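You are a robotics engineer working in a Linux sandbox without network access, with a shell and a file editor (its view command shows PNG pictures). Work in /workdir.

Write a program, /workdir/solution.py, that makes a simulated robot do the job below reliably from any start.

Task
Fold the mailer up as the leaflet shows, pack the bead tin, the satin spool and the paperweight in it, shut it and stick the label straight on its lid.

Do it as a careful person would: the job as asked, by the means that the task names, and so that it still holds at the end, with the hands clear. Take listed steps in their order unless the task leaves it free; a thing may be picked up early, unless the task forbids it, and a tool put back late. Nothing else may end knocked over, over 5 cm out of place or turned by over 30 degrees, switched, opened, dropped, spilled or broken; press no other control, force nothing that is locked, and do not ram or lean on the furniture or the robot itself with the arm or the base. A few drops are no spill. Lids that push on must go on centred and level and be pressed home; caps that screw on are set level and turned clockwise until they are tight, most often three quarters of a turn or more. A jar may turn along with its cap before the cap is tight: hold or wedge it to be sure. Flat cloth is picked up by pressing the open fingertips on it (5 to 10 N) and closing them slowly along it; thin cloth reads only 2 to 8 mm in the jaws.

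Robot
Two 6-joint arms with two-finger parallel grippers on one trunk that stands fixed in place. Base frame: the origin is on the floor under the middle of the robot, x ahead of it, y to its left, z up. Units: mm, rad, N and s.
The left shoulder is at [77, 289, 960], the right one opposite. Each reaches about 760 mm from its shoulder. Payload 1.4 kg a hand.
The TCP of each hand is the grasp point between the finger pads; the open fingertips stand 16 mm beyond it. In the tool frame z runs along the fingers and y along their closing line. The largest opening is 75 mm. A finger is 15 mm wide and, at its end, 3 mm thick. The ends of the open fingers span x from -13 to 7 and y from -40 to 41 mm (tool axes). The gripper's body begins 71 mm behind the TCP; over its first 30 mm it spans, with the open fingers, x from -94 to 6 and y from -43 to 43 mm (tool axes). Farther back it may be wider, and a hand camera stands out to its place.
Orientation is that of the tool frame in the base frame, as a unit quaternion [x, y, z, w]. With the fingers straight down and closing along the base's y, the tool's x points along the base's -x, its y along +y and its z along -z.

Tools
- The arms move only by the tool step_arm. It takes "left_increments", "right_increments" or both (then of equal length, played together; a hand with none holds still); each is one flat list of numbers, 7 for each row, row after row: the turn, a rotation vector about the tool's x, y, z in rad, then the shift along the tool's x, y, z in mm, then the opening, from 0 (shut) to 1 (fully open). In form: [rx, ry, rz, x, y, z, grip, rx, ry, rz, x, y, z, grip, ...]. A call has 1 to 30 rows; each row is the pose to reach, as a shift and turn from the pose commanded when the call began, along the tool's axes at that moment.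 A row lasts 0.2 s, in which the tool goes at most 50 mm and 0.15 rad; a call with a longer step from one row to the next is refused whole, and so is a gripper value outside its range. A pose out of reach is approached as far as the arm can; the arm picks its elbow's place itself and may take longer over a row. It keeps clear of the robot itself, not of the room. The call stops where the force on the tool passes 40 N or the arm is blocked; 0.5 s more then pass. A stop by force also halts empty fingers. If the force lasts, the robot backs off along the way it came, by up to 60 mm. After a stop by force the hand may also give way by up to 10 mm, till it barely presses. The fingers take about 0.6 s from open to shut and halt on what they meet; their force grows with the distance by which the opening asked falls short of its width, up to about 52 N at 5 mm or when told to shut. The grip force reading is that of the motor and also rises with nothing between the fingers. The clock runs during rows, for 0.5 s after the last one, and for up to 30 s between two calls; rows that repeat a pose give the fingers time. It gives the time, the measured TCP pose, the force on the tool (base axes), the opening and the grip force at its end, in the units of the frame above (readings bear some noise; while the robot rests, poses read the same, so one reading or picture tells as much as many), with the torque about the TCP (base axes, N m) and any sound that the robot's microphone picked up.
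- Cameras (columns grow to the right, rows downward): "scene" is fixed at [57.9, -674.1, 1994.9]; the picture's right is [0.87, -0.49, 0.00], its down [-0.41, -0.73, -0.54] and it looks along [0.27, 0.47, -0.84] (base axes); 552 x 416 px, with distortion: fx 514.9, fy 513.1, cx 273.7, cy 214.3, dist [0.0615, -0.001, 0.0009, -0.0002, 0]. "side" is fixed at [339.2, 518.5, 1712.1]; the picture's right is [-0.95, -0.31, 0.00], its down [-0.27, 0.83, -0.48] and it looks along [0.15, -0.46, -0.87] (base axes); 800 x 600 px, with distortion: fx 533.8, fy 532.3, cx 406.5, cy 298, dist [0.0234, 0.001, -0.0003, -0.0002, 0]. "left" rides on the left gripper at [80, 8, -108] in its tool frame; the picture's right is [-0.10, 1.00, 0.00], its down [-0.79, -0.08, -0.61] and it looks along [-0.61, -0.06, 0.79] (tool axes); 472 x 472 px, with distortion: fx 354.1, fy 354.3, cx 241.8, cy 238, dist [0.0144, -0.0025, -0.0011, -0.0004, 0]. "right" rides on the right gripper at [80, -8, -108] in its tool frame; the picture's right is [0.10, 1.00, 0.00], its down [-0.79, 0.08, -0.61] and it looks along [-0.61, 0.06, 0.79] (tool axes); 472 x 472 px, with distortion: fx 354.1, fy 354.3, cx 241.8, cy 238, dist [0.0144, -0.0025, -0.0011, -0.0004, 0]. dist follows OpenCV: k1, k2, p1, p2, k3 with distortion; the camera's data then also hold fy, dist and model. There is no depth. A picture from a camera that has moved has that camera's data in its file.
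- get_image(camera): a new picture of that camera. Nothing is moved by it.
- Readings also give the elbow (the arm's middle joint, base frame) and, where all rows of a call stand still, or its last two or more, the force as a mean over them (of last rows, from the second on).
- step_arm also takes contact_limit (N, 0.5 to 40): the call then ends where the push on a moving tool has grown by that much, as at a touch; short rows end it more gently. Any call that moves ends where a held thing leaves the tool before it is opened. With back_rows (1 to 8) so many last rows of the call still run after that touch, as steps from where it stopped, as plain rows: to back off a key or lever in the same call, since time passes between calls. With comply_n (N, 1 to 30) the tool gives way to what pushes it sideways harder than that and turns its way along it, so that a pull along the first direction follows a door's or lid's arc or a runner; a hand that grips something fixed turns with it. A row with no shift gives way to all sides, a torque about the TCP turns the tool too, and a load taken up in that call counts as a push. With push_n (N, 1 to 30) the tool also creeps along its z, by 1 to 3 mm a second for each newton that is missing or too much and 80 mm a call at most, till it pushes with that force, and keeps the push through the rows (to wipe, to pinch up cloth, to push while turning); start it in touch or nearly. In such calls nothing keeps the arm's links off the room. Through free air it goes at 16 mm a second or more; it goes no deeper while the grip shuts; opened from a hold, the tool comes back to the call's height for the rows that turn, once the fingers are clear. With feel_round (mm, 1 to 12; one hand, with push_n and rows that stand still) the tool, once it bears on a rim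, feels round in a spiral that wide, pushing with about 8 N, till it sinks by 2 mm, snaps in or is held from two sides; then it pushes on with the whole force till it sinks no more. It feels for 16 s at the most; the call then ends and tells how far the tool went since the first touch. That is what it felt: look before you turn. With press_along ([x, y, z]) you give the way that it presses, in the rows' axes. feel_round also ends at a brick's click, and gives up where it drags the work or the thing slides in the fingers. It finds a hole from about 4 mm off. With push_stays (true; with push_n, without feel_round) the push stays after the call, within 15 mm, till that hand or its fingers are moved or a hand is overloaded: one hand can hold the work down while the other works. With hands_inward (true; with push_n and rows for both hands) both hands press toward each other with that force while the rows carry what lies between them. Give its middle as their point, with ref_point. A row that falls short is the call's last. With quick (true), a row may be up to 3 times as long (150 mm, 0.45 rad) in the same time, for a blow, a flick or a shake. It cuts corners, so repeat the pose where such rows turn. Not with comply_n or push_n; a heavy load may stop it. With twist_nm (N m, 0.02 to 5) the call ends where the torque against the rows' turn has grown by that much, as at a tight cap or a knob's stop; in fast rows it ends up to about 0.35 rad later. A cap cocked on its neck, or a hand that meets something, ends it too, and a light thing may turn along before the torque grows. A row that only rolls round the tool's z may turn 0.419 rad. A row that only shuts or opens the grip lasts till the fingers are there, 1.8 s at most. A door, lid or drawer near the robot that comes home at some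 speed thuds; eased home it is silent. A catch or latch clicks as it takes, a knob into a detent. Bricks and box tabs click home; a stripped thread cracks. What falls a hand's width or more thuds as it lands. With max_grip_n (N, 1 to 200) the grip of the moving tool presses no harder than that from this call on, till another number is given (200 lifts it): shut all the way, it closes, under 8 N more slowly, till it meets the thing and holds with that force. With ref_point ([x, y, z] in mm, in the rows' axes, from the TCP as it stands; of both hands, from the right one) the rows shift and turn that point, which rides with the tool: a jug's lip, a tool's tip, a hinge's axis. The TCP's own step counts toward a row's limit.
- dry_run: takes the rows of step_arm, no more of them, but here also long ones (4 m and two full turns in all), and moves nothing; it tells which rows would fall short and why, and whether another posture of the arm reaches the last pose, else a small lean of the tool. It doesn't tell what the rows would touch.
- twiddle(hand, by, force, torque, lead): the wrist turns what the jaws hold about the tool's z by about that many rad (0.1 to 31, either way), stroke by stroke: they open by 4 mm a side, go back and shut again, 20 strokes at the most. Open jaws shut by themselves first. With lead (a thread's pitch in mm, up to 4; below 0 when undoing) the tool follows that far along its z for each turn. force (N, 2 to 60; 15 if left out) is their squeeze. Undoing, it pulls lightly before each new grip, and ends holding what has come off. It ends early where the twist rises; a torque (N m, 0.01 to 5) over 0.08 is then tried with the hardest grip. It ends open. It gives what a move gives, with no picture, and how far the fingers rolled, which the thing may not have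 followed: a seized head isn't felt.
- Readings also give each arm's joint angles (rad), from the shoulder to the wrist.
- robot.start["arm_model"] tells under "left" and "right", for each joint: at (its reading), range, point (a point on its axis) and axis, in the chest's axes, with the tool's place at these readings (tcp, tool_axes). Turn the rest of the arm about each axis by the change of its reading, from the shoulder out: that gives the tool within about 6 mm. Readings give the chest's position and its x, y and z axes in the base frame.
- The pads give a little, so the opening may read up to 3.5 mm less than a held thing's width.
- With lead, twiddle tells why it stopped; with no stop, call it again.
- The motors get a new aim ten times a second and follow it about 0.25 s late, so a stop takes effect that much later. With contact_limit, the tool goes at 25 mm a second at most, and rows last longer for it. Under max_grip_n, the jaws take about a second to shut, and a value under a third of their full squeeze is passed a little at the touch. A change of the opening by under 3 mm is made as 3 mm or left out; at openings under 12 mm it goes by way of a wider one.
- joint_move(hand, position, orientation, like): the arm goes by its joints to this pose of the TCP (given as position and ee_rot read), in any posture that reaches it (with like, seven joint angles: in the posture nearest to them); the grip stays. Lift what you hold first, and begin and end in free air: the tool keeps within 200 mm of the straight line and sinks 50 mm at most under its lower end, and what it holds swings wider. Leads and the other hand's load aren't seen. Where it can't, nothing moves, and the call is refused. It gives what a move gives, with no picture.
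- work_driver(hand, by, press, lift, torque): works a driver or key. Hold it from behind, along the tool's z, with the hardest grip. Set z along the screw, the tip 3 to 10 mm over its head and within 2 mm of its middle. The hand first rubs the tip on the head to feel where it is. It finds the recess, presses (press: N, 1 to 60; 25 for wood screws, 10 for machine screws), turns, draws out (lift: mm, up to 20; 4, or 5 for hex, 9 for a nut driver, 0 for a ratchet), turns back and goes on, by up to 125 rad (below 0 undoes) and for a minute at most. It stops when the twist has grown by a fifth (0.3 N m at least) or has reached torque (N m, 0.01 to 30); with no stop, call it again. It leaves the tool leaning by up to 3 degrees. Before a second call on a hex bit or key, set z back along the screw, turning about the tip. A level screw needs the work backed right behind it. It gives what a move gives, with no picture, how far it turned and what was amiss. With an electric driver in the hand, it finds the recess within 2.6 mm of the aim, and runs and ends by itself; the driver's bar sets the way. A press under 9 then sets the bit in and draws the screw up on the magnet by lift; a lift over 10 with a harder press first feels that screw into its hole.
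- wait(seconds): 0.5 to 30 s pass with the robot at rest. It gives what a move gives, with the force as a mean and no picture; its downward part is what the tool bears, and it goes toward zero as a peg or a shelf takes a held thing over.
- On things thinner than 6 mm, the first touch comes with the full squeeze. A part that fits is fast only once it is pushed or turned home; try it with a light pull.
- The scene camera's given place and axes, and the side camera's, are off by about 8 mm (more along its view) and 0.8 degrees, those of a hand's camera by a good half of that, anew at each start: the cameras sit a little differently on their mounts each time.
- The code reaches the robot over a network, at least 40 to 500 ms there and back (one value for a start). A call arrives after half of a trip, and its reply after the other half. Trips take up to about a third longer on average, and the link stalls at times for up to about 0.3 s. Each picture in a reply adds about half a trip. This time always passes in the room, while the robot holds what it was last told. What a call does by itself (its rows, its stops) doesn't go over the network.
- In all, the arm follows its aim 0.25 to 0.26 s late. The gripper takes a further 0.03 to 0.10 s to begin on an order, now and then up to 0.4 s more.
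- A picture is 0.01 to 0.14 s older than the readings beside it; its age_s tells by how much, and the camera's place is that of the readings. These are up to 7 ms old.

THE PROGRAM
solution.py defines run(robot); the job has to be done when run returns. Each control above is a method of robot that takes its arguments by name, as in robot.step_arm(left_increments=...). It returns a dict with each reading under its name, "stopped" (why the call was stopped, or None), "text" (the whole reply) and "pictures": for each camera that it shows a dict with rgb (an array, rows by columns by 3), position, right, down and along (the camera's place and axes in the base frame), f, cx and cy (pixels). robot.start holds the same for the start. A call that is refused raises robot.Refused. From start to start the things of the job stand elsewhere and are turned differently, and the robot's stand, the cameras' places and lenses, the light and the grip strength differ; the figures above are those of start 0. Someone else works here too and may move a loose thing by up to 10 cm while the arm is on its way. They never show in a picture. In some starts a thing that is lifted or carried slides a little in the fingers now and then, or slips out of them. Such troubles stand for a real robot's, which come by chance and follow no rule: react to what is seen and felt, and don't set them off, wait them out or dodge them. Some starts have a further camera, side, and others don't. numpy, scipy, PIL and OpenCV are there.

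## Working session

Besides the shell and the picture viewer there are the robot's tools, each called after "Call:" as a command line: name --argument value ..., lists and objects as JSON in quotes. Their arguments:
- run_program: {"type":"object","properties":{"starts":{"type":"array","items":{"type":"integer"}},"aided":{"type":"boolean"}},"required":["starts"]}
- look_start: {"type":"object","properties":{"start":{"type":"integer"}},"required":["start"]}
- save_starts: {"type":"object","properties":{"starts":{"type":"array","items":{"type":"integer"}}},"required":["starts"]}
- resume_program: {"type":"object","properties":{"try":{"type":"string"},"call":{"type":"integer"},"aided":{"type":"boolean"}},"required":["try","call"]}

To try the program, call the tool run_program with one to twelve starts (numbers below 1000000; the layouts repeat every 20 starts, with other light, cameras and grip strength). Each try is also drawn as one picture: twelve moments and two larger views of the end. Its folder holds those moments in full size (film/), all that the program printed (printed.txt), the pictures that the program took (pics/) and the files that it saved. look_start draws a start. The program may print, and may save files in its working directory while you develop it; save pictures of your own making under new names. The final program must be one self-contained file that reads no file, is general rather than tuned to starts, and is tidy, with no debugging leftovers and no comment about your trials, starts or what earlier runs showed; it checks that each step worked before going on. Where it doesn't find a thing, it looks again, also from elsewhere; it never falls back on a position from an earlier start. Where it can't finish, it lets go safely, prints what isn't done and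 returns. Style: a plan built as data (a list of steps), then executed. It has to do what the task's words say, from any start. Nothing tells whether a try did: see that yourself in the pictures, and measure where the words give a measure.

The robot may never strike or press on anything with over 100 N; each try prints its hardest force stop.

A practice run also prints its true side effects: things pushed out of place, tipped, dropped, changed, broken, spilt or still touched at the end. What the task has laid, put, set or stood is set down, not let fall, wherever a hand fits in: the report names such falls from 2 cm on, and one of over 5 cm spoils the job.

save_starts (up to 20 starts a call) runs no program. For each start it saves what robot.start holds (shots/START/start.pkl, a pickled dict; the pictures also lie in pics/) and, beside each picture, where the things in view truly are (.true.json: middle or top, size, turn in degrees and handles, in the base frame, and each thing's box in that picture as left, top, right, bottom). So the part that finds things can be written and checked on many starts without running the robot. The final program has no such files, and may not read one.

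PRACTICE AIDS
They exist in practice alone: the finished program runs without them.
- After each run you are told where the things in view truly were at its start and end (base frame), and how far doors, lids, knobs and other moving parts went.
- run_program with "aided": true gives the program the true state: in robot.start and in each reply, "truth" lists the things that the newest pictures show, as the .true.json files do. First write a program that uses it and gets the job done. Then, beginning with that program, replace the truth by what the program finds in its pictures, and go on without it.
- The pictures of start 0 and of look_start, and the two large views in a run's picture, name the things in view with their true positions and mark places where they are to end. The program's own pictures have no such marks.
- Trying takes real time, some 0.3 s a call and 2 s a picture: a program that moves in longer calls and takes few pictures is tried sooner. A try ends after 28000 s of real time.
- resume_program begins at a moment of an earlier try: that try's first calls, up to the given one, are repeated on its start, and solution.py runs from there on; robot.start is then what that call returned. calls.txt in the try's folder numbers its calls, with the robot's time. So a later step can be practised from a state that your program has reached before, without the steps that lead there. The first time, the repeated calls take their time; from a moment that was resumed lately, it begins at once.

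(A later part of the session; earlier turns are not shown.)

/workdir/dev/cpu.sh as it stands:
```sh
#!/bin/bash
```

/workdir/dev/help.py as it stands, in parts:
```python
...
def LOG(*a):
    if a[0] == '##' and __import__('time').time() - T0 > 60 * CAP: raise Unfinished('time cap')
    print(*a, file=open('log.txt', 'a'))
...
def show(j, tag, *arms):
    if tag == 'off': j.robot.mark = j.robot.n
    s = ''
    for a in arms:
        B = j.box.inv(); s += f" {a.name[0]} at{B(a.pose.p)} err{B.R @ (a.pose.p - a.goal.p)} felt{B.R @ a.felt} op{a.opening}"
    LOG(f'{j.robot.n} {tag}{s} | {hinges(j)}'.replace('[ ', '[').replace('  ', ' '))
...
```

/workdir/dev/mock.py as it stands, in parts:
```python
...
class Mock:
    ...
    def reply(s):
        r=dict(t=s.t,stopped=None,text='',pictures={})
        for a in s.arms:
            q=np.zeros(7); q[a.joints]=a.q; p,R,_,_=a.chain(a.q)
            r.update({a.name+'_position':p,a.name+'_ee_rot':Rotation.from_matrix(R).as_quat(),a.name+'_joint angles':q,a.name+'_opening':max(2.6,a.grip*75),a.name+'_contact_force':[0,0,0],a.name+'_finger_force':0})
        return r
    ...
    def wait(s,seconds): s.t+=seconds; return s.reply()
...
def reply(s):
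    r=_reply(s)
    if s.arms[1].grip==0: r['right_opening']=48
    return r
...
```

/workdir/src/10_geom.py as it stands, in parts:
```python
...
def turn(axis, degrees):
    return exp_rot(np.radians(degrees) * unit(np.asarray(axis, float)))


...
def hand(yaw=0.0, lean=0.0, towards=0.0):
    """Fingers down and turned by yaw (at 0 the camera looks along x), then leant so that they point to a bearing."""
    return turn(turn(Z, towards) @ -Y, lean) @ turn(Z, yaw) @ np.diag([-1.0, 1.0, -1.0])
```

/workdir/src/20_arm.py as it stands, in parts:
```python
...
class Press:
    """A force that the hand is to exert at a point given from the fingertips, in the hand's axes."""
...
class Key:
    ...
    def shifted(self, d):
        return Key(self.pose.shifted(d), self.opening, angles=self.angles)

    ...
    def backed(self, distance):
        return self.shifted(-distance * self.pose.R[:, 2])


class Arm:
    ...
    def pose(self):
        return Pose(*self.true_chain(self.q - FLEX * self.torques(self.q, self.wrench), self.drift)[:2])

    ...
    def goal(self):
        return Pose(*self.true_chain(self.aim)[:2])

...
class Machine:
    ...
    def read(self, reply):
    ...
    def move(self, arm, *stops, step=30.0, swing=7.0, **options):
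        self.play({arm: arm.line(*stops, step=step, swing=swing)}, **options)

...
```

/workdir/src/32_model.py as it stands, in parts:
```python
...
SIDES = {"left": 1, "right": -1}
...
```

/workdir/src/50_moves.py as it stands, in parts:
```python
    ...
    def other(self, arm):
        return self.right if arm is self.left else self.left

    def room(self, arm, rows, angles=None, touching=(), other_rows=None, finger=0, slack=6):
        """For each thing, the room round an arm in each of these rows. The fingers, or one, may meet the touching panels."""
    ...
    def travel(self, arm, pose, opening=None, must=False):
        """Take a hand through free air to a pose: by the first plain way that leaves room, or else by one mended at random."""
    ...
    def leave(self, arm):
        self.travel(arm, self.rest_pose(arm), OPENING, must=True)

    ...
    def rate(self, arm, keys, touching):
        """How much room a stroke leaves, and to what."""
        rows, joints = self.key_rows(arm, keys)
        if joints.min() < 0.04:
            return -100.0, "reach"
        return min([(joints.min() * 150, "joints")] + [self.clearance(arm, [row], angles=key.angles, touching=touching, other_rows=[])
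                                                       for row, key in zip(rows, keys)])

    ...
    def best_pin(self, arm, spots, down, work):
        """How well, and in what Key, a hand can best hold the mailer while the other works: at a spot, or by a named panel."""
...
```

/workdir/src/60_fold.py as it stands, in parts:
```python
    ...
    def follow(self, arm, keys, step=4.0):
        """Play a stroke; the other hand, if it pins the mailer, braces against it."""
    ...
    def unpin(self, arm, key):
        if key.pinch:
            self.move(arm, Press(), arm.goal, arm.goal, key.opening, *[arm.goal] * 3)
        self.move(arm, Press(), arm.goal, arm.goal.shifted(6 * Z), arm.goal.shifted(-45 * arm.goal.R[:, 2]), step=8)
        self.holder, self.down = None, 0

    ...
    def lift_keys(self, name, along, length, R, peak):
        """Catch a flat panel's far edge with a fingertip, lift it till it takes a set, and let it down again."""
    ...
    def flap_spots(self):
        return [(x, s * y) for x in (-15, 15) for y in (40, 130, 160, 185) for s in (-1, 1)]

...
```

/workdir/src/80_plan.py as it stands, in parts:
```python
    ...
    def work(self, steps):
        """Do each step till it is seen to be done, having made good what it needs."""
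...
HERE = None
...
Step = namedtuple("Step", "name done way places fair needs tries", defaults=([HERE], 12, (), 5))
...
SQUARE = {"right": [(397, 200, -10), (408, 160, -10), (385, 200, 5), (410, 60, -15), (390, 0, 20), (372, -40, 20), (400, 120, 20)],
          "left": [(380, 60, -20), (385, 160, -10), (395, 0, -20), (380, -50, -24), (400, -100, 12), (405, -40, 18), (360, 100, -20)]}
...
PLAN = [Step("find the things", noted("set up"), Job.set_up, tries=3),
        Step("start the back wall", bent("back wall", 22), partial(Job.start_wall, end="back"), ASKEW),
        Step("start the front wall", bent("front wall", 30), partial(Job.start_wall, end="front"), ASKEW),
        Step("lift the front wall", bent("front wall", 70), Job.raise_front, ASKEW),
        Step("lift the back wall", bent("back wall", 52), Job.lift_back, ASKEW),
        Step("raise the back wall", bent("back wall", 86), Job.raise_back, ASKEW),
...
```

```bash
cd /workdir && cat build.sh dev/e1.py dev/e2.py; cat dev/help.py; cat src/50_moves.py
```

```text
#!/bin/bash
# build.sh exp.py [run checkpoint] : library + dev helpers + experiment
cd /workdir; cat src/[0-8]*.py dev/help.py "$1" > solution.py
if [ -n "$2" ]; then python3 - "$2" "$3" >> solution.py <<'P'
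import sys,pickle,base64,zlib,glob
f=glob.glob(f'runs/{sys.argv[1]}*/ck_{sys.argv[2]}.pkl');assert len(f)==1,f
b=open(f[0],'rb').read();print('\nRESUME =',repr(base64.b64encode(zlib.compress(b))))
print('resume',f[0].split('/')[1],'call',pickle.loads(b)['n'],file=sys.stderr)
P
fi
python3 -m py_compile solution.py

def experiment(j):
    whole(j)

def experiment(j):
    whole(j, "roll the right side")


import pickle, os, base64, zlib, traceback
np.set_printoptions(precision=1, suppress=True, linewidth=200)
RESUME = None
PARTS = 3
T0, CAP = __import__('time').time(), 62
def LOG(*a):
    if a[0] == '##' and __import__('time').time() - T0 > 60 * CAP: raise Unfinished('time cap')
    print(*a, file=open('log.txt', 'a'))
class Proxy:
    def __init__(s, r, n=0):
        s.r, s.n, s.start, s.Refused = r, n, r.start, r.Refused; s.mark = 0; s.truth = {}; s.fresh = set(); s.note(r.start); s.npic = 0
    def note(s, r):
        if 'truth' in r:
            s.fresh = {t['name'] for t in r['truth']}
            for t in r['truth']: s.truth[t['name']] = dict(t, seen=s.n)
    def __getattr__(s, k):
        def f(*a, **kw):
            r = getattr(s.r, k)(*a, **kw); s.n += 1; s.note(r)
            if k == 'get_image': s.lastpic = r
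            if 'text' in r:
                odd = [l for l in r['text'].split('\n') if l and not l.startswith(('t:', 'left_', 'right_', 'chest', 'left joints', 'right joints', 'taken', 'stops so far'))]
                if odd or r.get('stopped'): LOG('   call', s.n, odd, r.get('stopped'))
            return r
        return f
def _plain(o):
    if isinstance(o, Pose): return ('__pose', o.p, o.R)
    if isinstance(o, Camera): return None
    if isinstance(o, Slab): return ('__slab', _plain(vars(o)))
    if isinstance(o, dict): return {k: _plain(v) for k, v in o.items() if not isinstance(k, Arm)}
    if isinstance(o, list): return [_plain(v) for v in o]
    return o
def _rich(o):
    if isinstance(o, tuple) and len(o) == 2 and isinstance(o[0], str) and o[0] == '__slab':
        b = Slab.__new__(Slab); vars(b).update(_rich(o[1])); return b
    if isinstance(o, tuple) and len(o) == 3 and isinstance(o[0], str) and o[0] == '__pose': return Pose(o[1], o[2])
    if isinstance(o, dict): return {k: _rich(v) for k, v in o.items()}
    if isinstance(o, list): return [_rich(v) for v in o]
    return o
def state(j):
    return dict(n=j.robot.n, job=_plain({k: v for k, v in vars(j).items() if k not in ('robot', 'reply', 'left', 'right', 'arms')}), arms=[_plain(vars(a)) for a in j.arms])
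def ckpt(j, name):
    pickle.dump(state(j), open(f'ck_{name}.pkl', 'wb')); LOG('== ckpt', name, 'call', j.robot.n, 't', j.reply['t'])
def load_state(j, S):
    j.arms = []
    for d in S['arms']:
        a = Arm.__new__(Arm); a.wrench = np.zeros(6); a.load = 0.0; vars(a).update(_rich(d)); a.limits[2, 0] = .3; j.arms.append(a)
    j.angles = dict.fromkeys(PANELS, 0.0); j.things = {}; j.down = 0; j.clicks = 0
    j.left, j.right = j.arms; vars(j).update(_rich(S['job']))
def begin(robot):
    if RESUME is None:
        j = Job(Proxy(robot)); j.resumed = False; return j
    S = pickle.loads(zlib.decompress(base64.b64decode(RESUME)))
    j = Job.__new__(Job); j.robot = Proxy(robot, S['n']); load_state(j, S); j.resumed = True
    j.reply = robot.start if 't' in robot.start else {'t': 0}
    return j
SHORT = {'left': 'L', 'right': 'R', 'front': 'f', 'back': 'b', 'wall': 'w', 'ear': 'e', 'outer': 'o', 'inner': 'i', 'top': 't', 'lid': 'lid', 'wing': 'wg'}
def hinges(j):
    T = j.robot.truth
    if 'mailer' not in T: return ''
    m = T['mailer']
    return "M%.0f,%.0f,%.0f" % tuple(m['centre']) + f" {m['yaw']+90:.0f} t{m['tilt']} " + ' '.join(''.join(SHORT.get(w, w) for w in n.split()[1:]) + f"={t['now']:.1f}" for n, t in T.items() if 'now' in t and n in j.robot.fresh and changed(n, t['now']))
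_was = {}
def changed(n, v):
    if abs(v - _was.get(n, 0)) < .9: return False
    _was[n] = v; return True
def show(j, tag, *arms):
    if tag == 'off': j.robot.mark = j.robot.n
    s = ''
    for a in arms:
        B = j.box.inv(); s += f" {a.name[0]} at{B(a.pose.p)} err{B.R @ (a.pose.p - a.goal.p)} felt{B.R @ a.felt} op{a.opening}"
    LOG(f'{j.robot.n} {tag}{s} | {hinges(j)}'.replace('[ ', '[').replace('  ', ' '))
def snap(j, tag, *names):
    out = []
    for n in names or ('side',):
        c = j.picture(n); im = c.rgb
        if n in j.fixed:
            u, v = c.at(j.fixed[n]).project(j.box((30, 0, 50))); r = c.focal[0] * 260 / np.linalg.norm(j.fixed[n].p - j.box.p); k = 236 / r
            im = cv2.warpAffine(im, np.array([[k, 0, 236 - k * u], [0, k, 236 - k * v]]), (472, 472), flags=cv2.INTER_CUBIC)
        cv2.imwrite(f's{j.robot.n:03d}_{tag}_{n}.png', im[..., ::-1]); out.append(c)
    LOG(f'{j.robot.n} snap {tag} | {hinges(j)}')
    return out
def run(robot):
    j = begin(robot)
    try:
        experiment(j)
    except Exception:
        LOG(traceback.format_exc()[-900:]); print('EXC')
def tru(j, name):
    return j.robot.truth['mailer ' + name]['now']
def sync(j):
    """box pose from the truth (the model's frame is off the true one by a fixed pose)"""
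    m = j.robot.truth['mailer']; T = flat(*m['centre'][:2], m['yaw'] + 90)
    if not hasattr(j, 'off'): j.off = j.box * T.inv()
    j.box = j.off * T
    for n, t in j.robot.truth.items():
        if 'now' in t and t['seen'] >= j.robot.mark: j.angles[n[7:].replace(' flap', '').replace('lid tuck','tuck')] = t['now']
def slide_to(j, x, y, yaw):
    for _ in range(3):
        sync(j); T = j.off * flat(x, y, yaw); D = j.box.inv() * T
        if np.linalg.norm(D.p) < 12 and abs(D.yaw) < 4: break
        j.slide(T)
        if MOCK: break
    sync(j)
MOCK = False
LAYOUTS = [([473, 375, -3], [479, -275, -8]), ([316, 414, -6], [378, -198, 14]), ([380, 499, 4], [388, -188, 157]), ([433, 442, -23], [382, -226, 15]), ([407, 473, -7], [390, -173, 14]), ([422, 376, -17], [450, -258, 9]), ([467, 346, -11], [420, -302, 3]), ([371, 490, 2], [297, -200, -4]), ([314, 480, -26], [359, -187, -12]), ([464, 511, -30], [463, -103, 0]), ([373, 363, 13], [370, -294, 8]), ([374, 392, -7], [361, -253, 2]), ([413, 430, 10], [455, -244, 155]), ([498, 459, -29], [474, -177, 18]), ([408, 413, -17], [398, -209, 16]), ([474, 324, 5], [427, -343, 0]), ([389, 331, 23], [328, -302, 4]), ([381, 425, 34], [303, -222, -16]), ([432, 378, -24], [430, -289, 3]), ([338, 528, -5], [374, -119, 7])]
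def true_things(j, n):
    f, b = LAYOUTS[n % 20]; off = getattr(j, 'off', Pose())
    j.things = dict(feeder=block(off * flat(*f), 62, 62, 76), board=block(off * flat(*b), 130, 60, 28))
def pname(n): return n[7:].replace(' flap', '')
def sync(j):
    m = j.robot.truth['mailer']; T = flat(*m['centre'][:2], m['yaw'] + 90)
    if not hasattr(j, 'off'): j.off = j.box * T.inv()
    j.box = j.off * T
    seen = {pname(n): t for n, t in j.robot.truth.items() if 'now' in t and t['seen'] >= j.robot.mark}
    for n, t in seen.items(): j.angles[n] = t['now']
    def up(n): return [] if n == 'floor' else [n] + up(PANELS[n][0])
    miss = sorted({p for n in seen for p in up(n)} - set(seen))
    if miss:
        def f(v):
            P = panel_poses(T, {**j.angles, **dict(zip(miss, v))}); out = [(v - [j.angles[k] for k in miss]) * .05]
            for n, t in seen.items():
                o = np.array(PANELS[n][3]); out.append(P[n]((*(o.min(0) + o.max(0)) / 2, 1.1)) - t['centre'])
            return np.concatenate(out)
        j.angles.update(zip(miss, least_squares(f, [j.angles[k] for k in miss], loss='soft_l1').x))
    LOG('  state', ' '.join(''.join(SHORT.get(w, w) for w in n.split()) + f"={a:.0f}" + '?' * (n not in seen) for n, a in j.angles.items() if abs(a) > 3))
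def S(j,tag,ck=False,**mock):
    snap(j,tag); sync(j)
    if MOCK: j.angles.update({k.replace('_',' '):v for k,v in mock.items()})
    if ck: ckpt(j,tag)
DEEP=False
def adopt(j, n):
    j.robot.n = n
    if not MOCK: j.read(j.robot.start)
    for a in j.arms:
        if not MOCK: a.sent, a.aim, a.grip = a.tcp, a.q.copy(), a.opening / 75
        a.wrench = np.zeros(6)

def true_items(j):
    T = j.robot.truth
    if MOCK: T = {t['name']: t for t in __import__('json').load(open('/workdir/shots/14/pics/000_scene.true.json'))['things']}
    j.items = {n: j.off * flat(*T[n]['centre'][:2], T[n]['yaw'], T[n]['foot_top_z'][1]) for n in ('bead tin', 'satin spool', 'paperweight', 'label') if n in T}
def items_in_box(j):
    T = j.robot.truth
    if not MOCK: LOG('  items', [(n, j.box.inv()(j.off(T[n]['centre'])), T[n]['yaw'], T[n]['tilt']) for n in ('bead tin', 'satin spool', 'paperweight', 'label') if n in j.robot.fresh])
def zoom(j, tag, at, r=110, *names):
    for n in names or ('side',):
        c = j.picture(n); u, v = c.at(j.fixed[n]).project(at); k = 236 / (c.focal[0] * r / np.linalg.norm(j.fixed[n].p - at))
        cv2.imwrite(f's{j.robot.n:03d}_{tag}_{n}.png', cv2.warpAffine(c.rgb, np.array([[k, 0, 236 - k * u], [0, k, 236 - k * v]]), (472, 472), flags=cv2.INTER_CUBIC)[..., ::-1])
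    label_state(j, tag)
def label_state(j, tag):
    if not MOCK and 'label' in j.robot.fresh:
        t = j.robot.truth['label']; LOG('  label', tag, {k: v for k, v in t.items() if k not in ('name', 'box', 'seen')}, 'in box', j.box.inv()(j.off(t['centre'])), round(t['yaw'] + 90 + j.off.yaw - j.box.yaw, 1))
def look(j, arm, target, d, pitch, yaw):
    R = hand(yaw) @ turn(Y, pitch); M = arm.true_mount()
    j.travel(arm, Pose(np.array(target, float) - R @ (M.p + d * M.R[:, 2]), R), 75); j.settle()

# ---- final-architecture helpers
JOB = None
PARTS = 4
def solid_error(name, pose):
    T = JOB.robot.truth if JOB else {}
    if name not in T or not hasattr(JOB, 'off'): return ''
    t = T[name]; P = JOB.off.inv() * pose
    return 'err', P.p[:2] - t['centre'][:2], round(wrap(P.yaw - t['yaw'], 90), 1)
def true_state(j):
    k = copy.copy(j); k.angles = dict(j.angles); sync(k); j.off = k.off
    return k.box, k.angles
TRUST = False
SEE = getattr(Job, 'estimate', None)
def nm(n): return ''.join(SHORT.get(w, w) for w in n.split())
def dev_estimate(j, cameras):
    aided = 'mailer' in j.robot.truth
    j.looks = getattr(j, 'looks', 0) + 1
    D = dict(prior=state(j), cams=[(n, j.robot.n - len(cameras) + 1 + i, c.pose.p, c.pose.R) for i, (n, c) in enumerate(zip(('left', 'right', *j.fixed), cameras))])
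    if aided:
        mark = j.robot.n - len(cameras) + 1; m = j.robot.truth['mailer']; box = j.off * flat(*m['centre'][:2], m['yaw'] + 90)
        T = {pname(n): t['now'] for n, t in j.robot.truth.items() if 'now' in t and t['seen'] >= mark}
        D.update(box=(box.p, box.R), angles={**j.angles, **T}, truth=j.robot.truth, mark=mark)
    if not MOCK:
        pickle.dump(D, open(f'look_{j.looks:02d}.pkl', 'wb')); SEE(j, cameras)
    else: mock_effects(j)
    LOG('  state', ' '.join(f"{nm(n)}={a:.0f}" for n, a in j.angles.items() if abs(a) > 3))
    if aided:
        d = box.inv() * j.box; odd = [f"{nm(n)}!{a:.0f}" for n, a in T.items() if abs(j.angles[n] - a) > (3.5 if n in ('front wall', 'back wall') else 7) and not ('top' in n or 'inner' in n)]
        for s in SIDES:
            a, b = T.get(s + ' wall top'), T.get(s + ' inner wall')
            if a is not None and b is not None and (abs(a + b - j.rolled(s)) > 12 or a + b > 150 and a < 78): odd.append(f"{nm(s)}roll!{a:.0f}+{b:.0f}")
        if np.linalg.norm(d.p[:2]) > 4 or abs(d.yaw) > 2: odd.append(f"box!{d.p[0]:.0f},{d.p[1]:.0f},{d.yaw:.0f}")
        if m['tilt'] > 3: odd.append(f"tilt{m['tilt']}")
        if odd: LOG('  seen', *odd)
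    LOG(f'  look {j.looks} call {j.robot.n} box', j.box.p[:2], round(j.box.yaw), 'cpu', round(__import__('time').process_time()), __import__('time').strftime('%M:%S'))
    st = j.stirred; j.stirred = set(); pickle.dump(state(j), open(f'ck_{j.looks}.pkl', 'wb')); j.stirred = st
Job.estimate = dev_estimate
def mock_effects(j):
    A = j.angles
    for n in A: A[n] = np.float64(A[n]) + (.01 if n != 'floor' else 0)
    for n in j.stirred - {'floor'}:
        if n in ('front wall', 'back wall') and A[n] > 80: A[n] = 90
        if 'ear' in n and A[n] < 60 and j.stirred & {'front wall', 'back wall'}: A[n] = 0
        if 'ear' in n and A[n] > 60: A[n] = 86
    for w, e in (('back', -24), ('front', -12)):
        for s in SIDES:
            if w + ' wall' in j.stirred and A[w + ' wall'] > 80 and A[f'{s} {w} ear'] < 20: A[f'{s} {w} ear'] = e
    if 'lid' in j.stirred and A['lid'] < 80: A['lid'] = 0
_find_blank = Job.find_blank
def dev_find_blank(j):
    out = _find_blank(j)
    if 'mailer' in j.robot.truth:
        m = j.robot.truth['mailer']; j.off = j.box * flat(*m['centre'][:2], m['yaw'] + 90).inv(); LOG(' off', j.off(m['centre']) - m['centre'], round(j.off.yaw, 1))
    return out
Job.find_blank = dev_find_blank
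def zoom(j, tag, at, r=110, *names):
    if MOCK: return
    for n in names or [list(j.fixed)[-1]]:
        c = j.view(n); u, v = c.project(at); k = 236 / (c.focal[0] * r / np.linalg.norm(c.pose.p - at))
        cv2.imwrite(f's{j.robot.n:03d}_{tag}_{n}.png', cv2.warpAffine(c.rgb, np.array([[k, 0, 236 - k * u], [0, k, 236 - k * v]]), (472, 472), flags=cv2.INTER_CUBIC)[..., ::-1])
    label_state(j, tag)
ZOOM = False
def whole(j, until=None):
    global JOB
    JOB = j
    j.stage = getattr(j, 'stage', 0); j.tries = Counter(j.tries)
    if j.resumed: j.cameras = j.views()
    for j.stage in range(j.stage, len(PLAN)):
        if PLAN[j.stage].name == until: break
        try: j.work([PLAN[j.stage]])
        except (Unfinished, Failed) as e:
            LOG('STOP', e); print('STOP', e); j.let_go(); return
    LOG('END cpu', round(__import__('time').process_time())); print('END', sum(j.tries.values()), 'tries', j.reply['t'])

    # ------------------------------------------------------------ moving about

    def other(self, arm):
        return self.right if arm is self.left else self.left

    def room(self, arm, rows, angles=None, touching=(), other_rows=None, finger=0, slack=6):
        """For each thing, the room round an arm in each of these rows. The fingers, or one, may meet the touching panels."""
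        centres, radii = balls = arm_balls(arm, rows)
        free = hand_balls(arm.side)[:FINGER_BALLS, 4] * finger >= 0
        room = {name: (thing.distance(centres) - radii)[:, FINGER_BALLS * (name in touching):].min(axis=1) for name, thing in self.things.items()}
        room["table"] = (centres[..., 2] - radii - TABLE)[:, FINGER_BALLS:].min(axis=1)
        tips = centres[:, :6]
        room["table's edge"] = np.where(tips[..., 2] < TABLE + 20, self.edge.inv()(tips)[..., 0], 1000).min(axis=1)
        for name, pose in panel_poses(self.box, {**self.angles, **(angles or {})}).items():
            behind = 50 * (name.replace("lid wing", "back ear") in set(touching) - {name})     # an ear is pushed past its wing
            gaps = Slab(pose, PANELS[name][3], -behind, CARD).distance(centres) - radii
            gaps[:, :FINGER_BALLS] += slack + 1000 * free * (name in touching)
            room[name] = gaps.min(axis=1)
        sent = arm_balls(arm, rows, sent=True)
        room["stand"] = (PLINTH.distance(sent[0]) - radii).min(axis=1)
        room["trunk"] = (TRUNK.distance(sent[0]) - radii)[:, :-10].min(axis=1)
        if other_rows != []:
            other = self.other(arm)
            other_rows = other_rows or [(other.aim, other.grip, other.wrench)]
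            theirs, theirs_sent = arm_balls(other, other_rows), arm_balls(other, other_rows, sent=True)
            room["other arm"] = np.min([gap(balls, theirs), gap(sent, theirs) + 4, gap(balls, theirs_sent) + 4, gap(sent, theirs_sent) + 4], axis=0)
        return room

    def clearance(self, arm, rows, **options):
        """The least room round an arm along these rows, and what it is to."""
        return min((gaps.min(), name) for name, gaps in self.room(arm, rows, **options).items())

    def lack(self, arm, stops, opening):
        """How much room a way through these joint readings lacks. It should have that of its ends, and more away from them."""
        rows = arm.sweep_joints(*stops, opening=opening, pace=0.028)
        tips, lacks = arm.chain(np.array([row[0] for row in rows]))[0], {}
        away = [0.1 * np.linalg.norm(tips - tips[end], axis=1) for end in (0, -1)]
        for name, gaps in self.room(arm, rows).items():
            lacks[name] = np.maximum(0, np.minimum(np.minimum(gaps[0] + away[0], gaps[-1] + away[1]), 18) - gaps)
        worst = max(lacks, key=lambda name: lacks[name].max())
        return lacks[worst].max() + 0.02 * np.sum(list(lacks.values())), worst

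    def travel(self, arm, pose, opening=None, must=False):
        """Take a hand through free air to a pose: by the first plain way that leaves room, or else by one mended at random."""
        def aside(p, back, up, *level):
            return p.shifted(vec(*level or (0, 0), up) - back * p.R[:, 2])

        here, rng, shifts = arm.goal, np.random.default_rng(0), [(0, 60), (70, 0), (50, 80), (0, 150)]
        shifts += list(rng.uniform((0, 0, -70, -90), (80, 110, 60, 90), (14, 4)))
        q, joints = arm.posture([pose] + [aside(p, *shift) for p in (here, pose) for shift in shifts])
        if joints[0] < 0.04:
            q[0] = arm.nearest(pose, q[0])
        goal, (outs, ins) = q[0], np.split(np.where(joints[1:, None] > 0.05, q[1:], np.repeat([arm.aim, q[0]], len(shifts), axis=0)), 2)
        ways = [(arm.aim, goal)] + [way for out, back in zip(outs, ins) for way in ((out, goal), (arm.aim, back), (out, back))]
        best = (np.inf,)
        for i in range(220):
            if i < len(ways):
                way = np.linspace(*ways[i], 3)
            else:
                way = best[2] + rng.normal(0, rng.choice((0.05, 0.12, 0.3)), (3, 6)) * vec(0.6, 0.6, 0.6, 1, 1, 1.5) * (rng.random((3, 1)) < 0.6)
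                way = np.clip(way, *(arm.limits + (0.08, -0.08)).T)
            best = min(best, (*self.lack(arm, [*way, goal], opening), way), key=lambda b: b[0])
            if best[0] < 2.5 + i / 60:
                break
        if best[0] > 2.5: LOG('   travel', arm.name, round(best[0]), best[1], i)
        if best[0] > 14 and not must:
            raise Failed(f"the {arm.name} hand finds no way past the {best[1]}")
        self.play({arm: arm.sweep_joints(*best[2], goal, opening=opening)})

    def leave(self, arm):
        self.travel(arm, self.rest_pose(arm), OPENING, must=True)

    def make_way(self, arm):
        """Take the other hand aside, unless it is at work."""
        if self.resting(self.other(arm)):
            self.play({self.other(arm): self.aside(self.other(arm), 470)})

    def let_go(self):
        """After a mishap: stop pressing, open the fingers a little, draw the hands back and take them away."""
        self.stirred.add("floor")
        for way in (lambda arm: -arm.pose.R[:, 2], lambda arm: Z, lambda arm: unit(Z + arm.side * Y), lambda arm: arm.side * Y):
            for arm in sorted(self.arms, key=lambda arm: arm.name == self.holder):
                try:
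                    if arm.pose.p[2] < TABLE + 240 and not self.resting(arm):
                        arm.load, here = 0.0, arm.pose
                        self.press_on(arm, Press(), here, arm.opening + 14, *[here] * 3, max_grip_n=200)
                        self.move(arm, here.shifted(45 * way(arm)), step=8)
                    with suppress(self.robot.Refused):
                        self.regain(arm)
                    if not self.resting(arm):
                        self.leave(arm)
                except (Failed, self.robot.Refused) as trouble:
                    print(f"drawing back: {trouble}"); LOG('!!  back', trouble)
        self.holder, self.down = None, 0

    def crease(self, name, along=0.0):
        """A crease's frame as it stands now, moved along the crease."""
        return panel_poses(self.box, self.angles)[PANELS[name][0]] * CREASES[name] * Pose((0, along, 0))

    def key_rows(self, arm, keys):
        """Rows for a list of Keys, and the least room that the joints have in them."""
        q, room = arm.posture([key.pose for key in keys])
        at, force, torque = np.swapaxes([(key.pose.R @ key.press.at, key.press.force, key.press.torque) for key in keys], 0, 1)
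        return list(zip(q, [key.opening / OPENING for key in keys], np.c_[force, np.cross(at, force) + torque])), room

    def rate(self, arm, keys, touching):
        """How much room a stroke leaves, and to what."""
        rows, joints = self.key_rows(arm, keys)
        if joints.min() < 0.04:
            return -100.0, "reach"
        return min([(joints.min() * 150, "joints")] + [self.clearance(arm, [row], angles=key.angles, touching=touching, other_rows=[])
                                                       for row, key in zip(rows, keys)])

    def pins(self, spots, down, work):
        """Keys in which fingertips bear on one of these spots, each with how near the work comes to shifting it."""
        leans = [(0, 0)] + [(lean, towards) for lean in (18, 36) for towards in range(0, 360, 45)]
        hands = [(hand(yaw, *lean), 0) for yaw in range(-120, 121, 30) for lean in leans]
        hands += [(hand(yaw) @ turn(Y, lean), opening) for yaw in range(-135, 136, 15) for lean in (-30, -15, 0, 15, 30, 42) for opening in PINS]
        keys = [Key(Pose((x, y, CARD + 6 * abs(R[2, 0]) + 2.7 * abs(R[2, 1])), R), opening) for x, y in spots for R, opening in hands]
        tips = np.array([key.pose(np.outer((-0.5, 0.5), Y) * key.opening) for key in keys])
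        on_card = np.min([Slab(Pose(), PANELS[name][3], -99, 99).distance(tips) for name in self.lying(work)], axis=0).max(axis=1) < -7
        places, forces = np.array([key.pose(key.press.at) for key in work]), np.array([key.press.force for key in work])
        strain = np.abs(np.cross(places - self.box(tips.mean(axis=1))[:, None], forces)[..., 2]).max(axis=1)
        strain /= down * np.array([20 + key.opening / 2 for key in keys])
        for wall in (name for name in PANELS if PANELS[name][0] == "floor"):
            edge = self.crease(wall)
            lifting = (np.cross(places - edge.p, forces) @ edge.R[:, 1]).max()
            strain = np.maximum(strain, lifting / (160 + 0.7 * down * np.maximum(0, -edge.inv()(self.box(tips))[..., 0]).mean(axis=1)))
        return [(Key(self.box * keys[i].pose, keys[i].opening), strain[i]) for i in np.nonzero(on_card & (strain < 1.15))[0]]

    def pinches(self, arm, name):
        """Keys in which a hand takes the standing front wall, or the lid by way of a flat wing, by its faces, as for pins."""
        if name == "lid":
            keys = [self.astride(name, (x, arm.side * 68), turn(Y, 90) @ hand(yaw) @ turn(Y, lean * arm.side * np.sign(yaw)), {}, 30)
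                    for x in (190, 198) for yaw in (-90, 90) for lean in (38, 48, 58, 68)]
        else:
            upright = np.clip(86, self.angles[name], self.angles[name] + 4)
            keys = [self.astride(name, (-106, arm.side * y), turn(Y, -90) @ hand(yaw) @ turn(Y, lean), {name: upright}, 22)
                    for y in (0, 18, 35, 50) for yaw in (-90, 90) for lean in (-30, -15, 0, 15, 30, 45)]
        for key in keys:
            key.pinch = True
        return [(key, 0.0) for key in keys]

    def lying(self, work):
        """The panels that stay flat on the table during a stroke."""
        poses = panel_poses(self.box, {**self.angles, **next(key for key in work if key.peak).angles})
        return [name for name, pose in poses.items() if pose(CORNERS[name])[:, 2].max() < TABLE + 5]

    def best_pin(self, arm, spots, down, work):
        """How well, and in what Key, a hand can best hold the mailer while the other works: at a spot, or by a named panel."""
        named = isinstance(spots, str)
        options = self.pinches(arm, spots) if named else self.pins(spots, down, work)
        if not options:
            return -np.inf, None
        rows, joints = self.key_rows(arm, [key.backed(up) for up in (0, 45) for key, _ in options])
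        fit = np.nonzero(joints.reshape(2, -1).min(axis=0) > 0.1)[0]
        if not len(fit):
            return -np.inf, None
        keys, strain = zip(*[options[i] for i in fit])
        hardest = max(work, key=lambda key: np.linalg.norm(key.press.force[:2]))
        rows = [(*rows[i][:2], self.bracing(key.pose, down, hardest).wrench(key.pose)) for i, key in zip(fit, keys)]
        work_rows, touching = self.key_rows(self.other(arm), work)[0], self.lying(work) + [spots, arm.name + " lid wing"][:named * (1 + (spots == "lid"))]
        rooms = [self.room(arm, rows, key.angles, touching, [] if i else work_rows[::2], slack=0) for i, key in enumerate(work[1::5] + [key for key in work if key.peak])]
        room = np.min([gaps for room in rooms for gaps in room.values()], axis=0)
        score = np.minimum(room, 16) + 0.05 * room - 6 * np.array(strain)
        score -= [10 * (1 + key.pose.R[2, 2]) + 0.08 * max(0, arm.side * (self.box.p[1] - key.pose.p[1])) for key in keys]
        best = score.argmax()
        P = self.box.inv() * keys[best].pose; LOG('   pin', arm.name, P.p, keys[best].opening, P.R[:, 0], P.R[:, 2], 'twist', round(strain[best], 2), min((round(g[best]), n) for r in rooms for n, g in r.items()))
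        return score[best], keys[best]

    def bracing(self, pose, down, key):
        """What a pinning hand presses with, so as to take most of what the other hand pushes with."""
        push = key.press.force * vec(1, 1, 0)
        share = np.clip(1 - 0.35 * down / (np.linalg.norm(push) + 1e-6), 0.4, 1)
        return Press(-down * Z - share * push, torque=-share * np.cross(key.pose(key.press.at) - pose.p, push) * Z)
```

```bash
cd /workdir && export OMP_NUM_THREADS=1 OPENBLAS_NUM_THREADS=1 && cat > dev/e3.py <<'P'

def trial_way(j, side):
    s, inner = SIDES[side], side + " inner wall"
    def keys_for(lean, tilt=0, yaw=0, along=0, peak=77):
        return j.lift_keys(inner, along, 61.4, turn(Z, yaw) @ turn(X, tilt) @ turn(Y, lean) @ hand(-90 * s), peak)
    arm = getattr(j, side); holder = j.other(arm)
    keys = keys_for(18); room = j.rate(arm, keys, [inner]); LOG('  room', room)
    score, pin = j.best_pin(holder, j.flap_spots(), 16, keys)
    def act():
        j.pin(holder, pin, 16)
        for v in ((10, 0, 0), (17, 0, 0), (24, 0, 0), (10, 6, 8), (10, -6, 8)):
            keys = keys_for(*v); LOG('-- variant', side, v)
            j.travel(arm, keys[0].pose, 24); j.follow(arm, keys[1:10]); show(j, 'caught', arm)
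            ok = np.linalg.norm(arm.pose.p - arm.goal.p) < 20
            for k in (10, 11):
                if not ok: break
                j.follow(arm, [keys[k]]); show(j, f'k{k}', arm)
                for _ in range(2):
                    j.read(j.robot.wait(seconds=3)); show(j, 'wait', arm)
                    ok = np.linalg.norm(arm.felt) > 2.5
                    if not ok: break
            if ok: j.follow(arm, [keys[9], keys[8], keys[7], keys[1]])
            j.move(arm, arm.goal.shifted(20 * Z), Press(), arm.goal.shifted(25 * Z), step=8); show(j, 'away')
        keys = keys_for(17); LOG('-- fast', side)
        j.travel(arm, keys[0].pose, 24); j.follow(arm, keys[1:6]); show(j, 'set', arm)
        j.follow(arm, keys[6:18], step=9); show(j, 'peak', arm)
        j.follow(arm, keys[18:] + [keys[-1].backed(45)], step=7); show(j, 'off')
        j.leave(arm); j.unpin(holder, pin); j.leave(holder); j.stirred.add(inner)
    return 16 - min(room[0], score), act

def experiment(j):
    global JOB
    JOB = j; j.stage = 0; j.tries = Counter(j.tries)
    j.work([PLAN[0]])
    for side in ('right', 'left'):
        try: j.work([Step('trial ' + side, lambda job, tries: tries > 0, partial(trial_way, side=side), [HERE, *SQUARE[side]], 16)])
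        except (Unfinished, Failed) as e: LOG('STOP', e)
    print('END', j.reply['t'])
P
./build.sh dev/e3.py && MD=/tmp/mock8 timeout 500 python3 dev/mock.py 8 2>&1 | tail -5; grep -E "^##|option|room|!!|STOP|Error" /tmp/mock8/log.txt | head -30; (nohup dev/cpu.sh >/tmp/cpu.log 2>&1 &) ; cat dev/cpu.sh
```

```text
END 233.5000000000001
mock 8 t 234 cpu 11 ok
## find the things 0 call 0
  option None None 0
## trial right 0 call 3
  room (-100.0, 'reach')
  option [362. 151.] 37 116.0
  room (np.float64(-2.8513453866449083), 'stand')
  option [327. 140.] -10 18.9
  room (np.float64(8.025655760868545), 'stand')
  option [338. 160.] -10 8.0
  room (np.float64(8.033502515313302), 'stand')
## trial left 0 call 53
  room (np.float64(14.709944447888816), 'feeder')
  option [338. 160.] -10 1.3
#!/bin/bash
```

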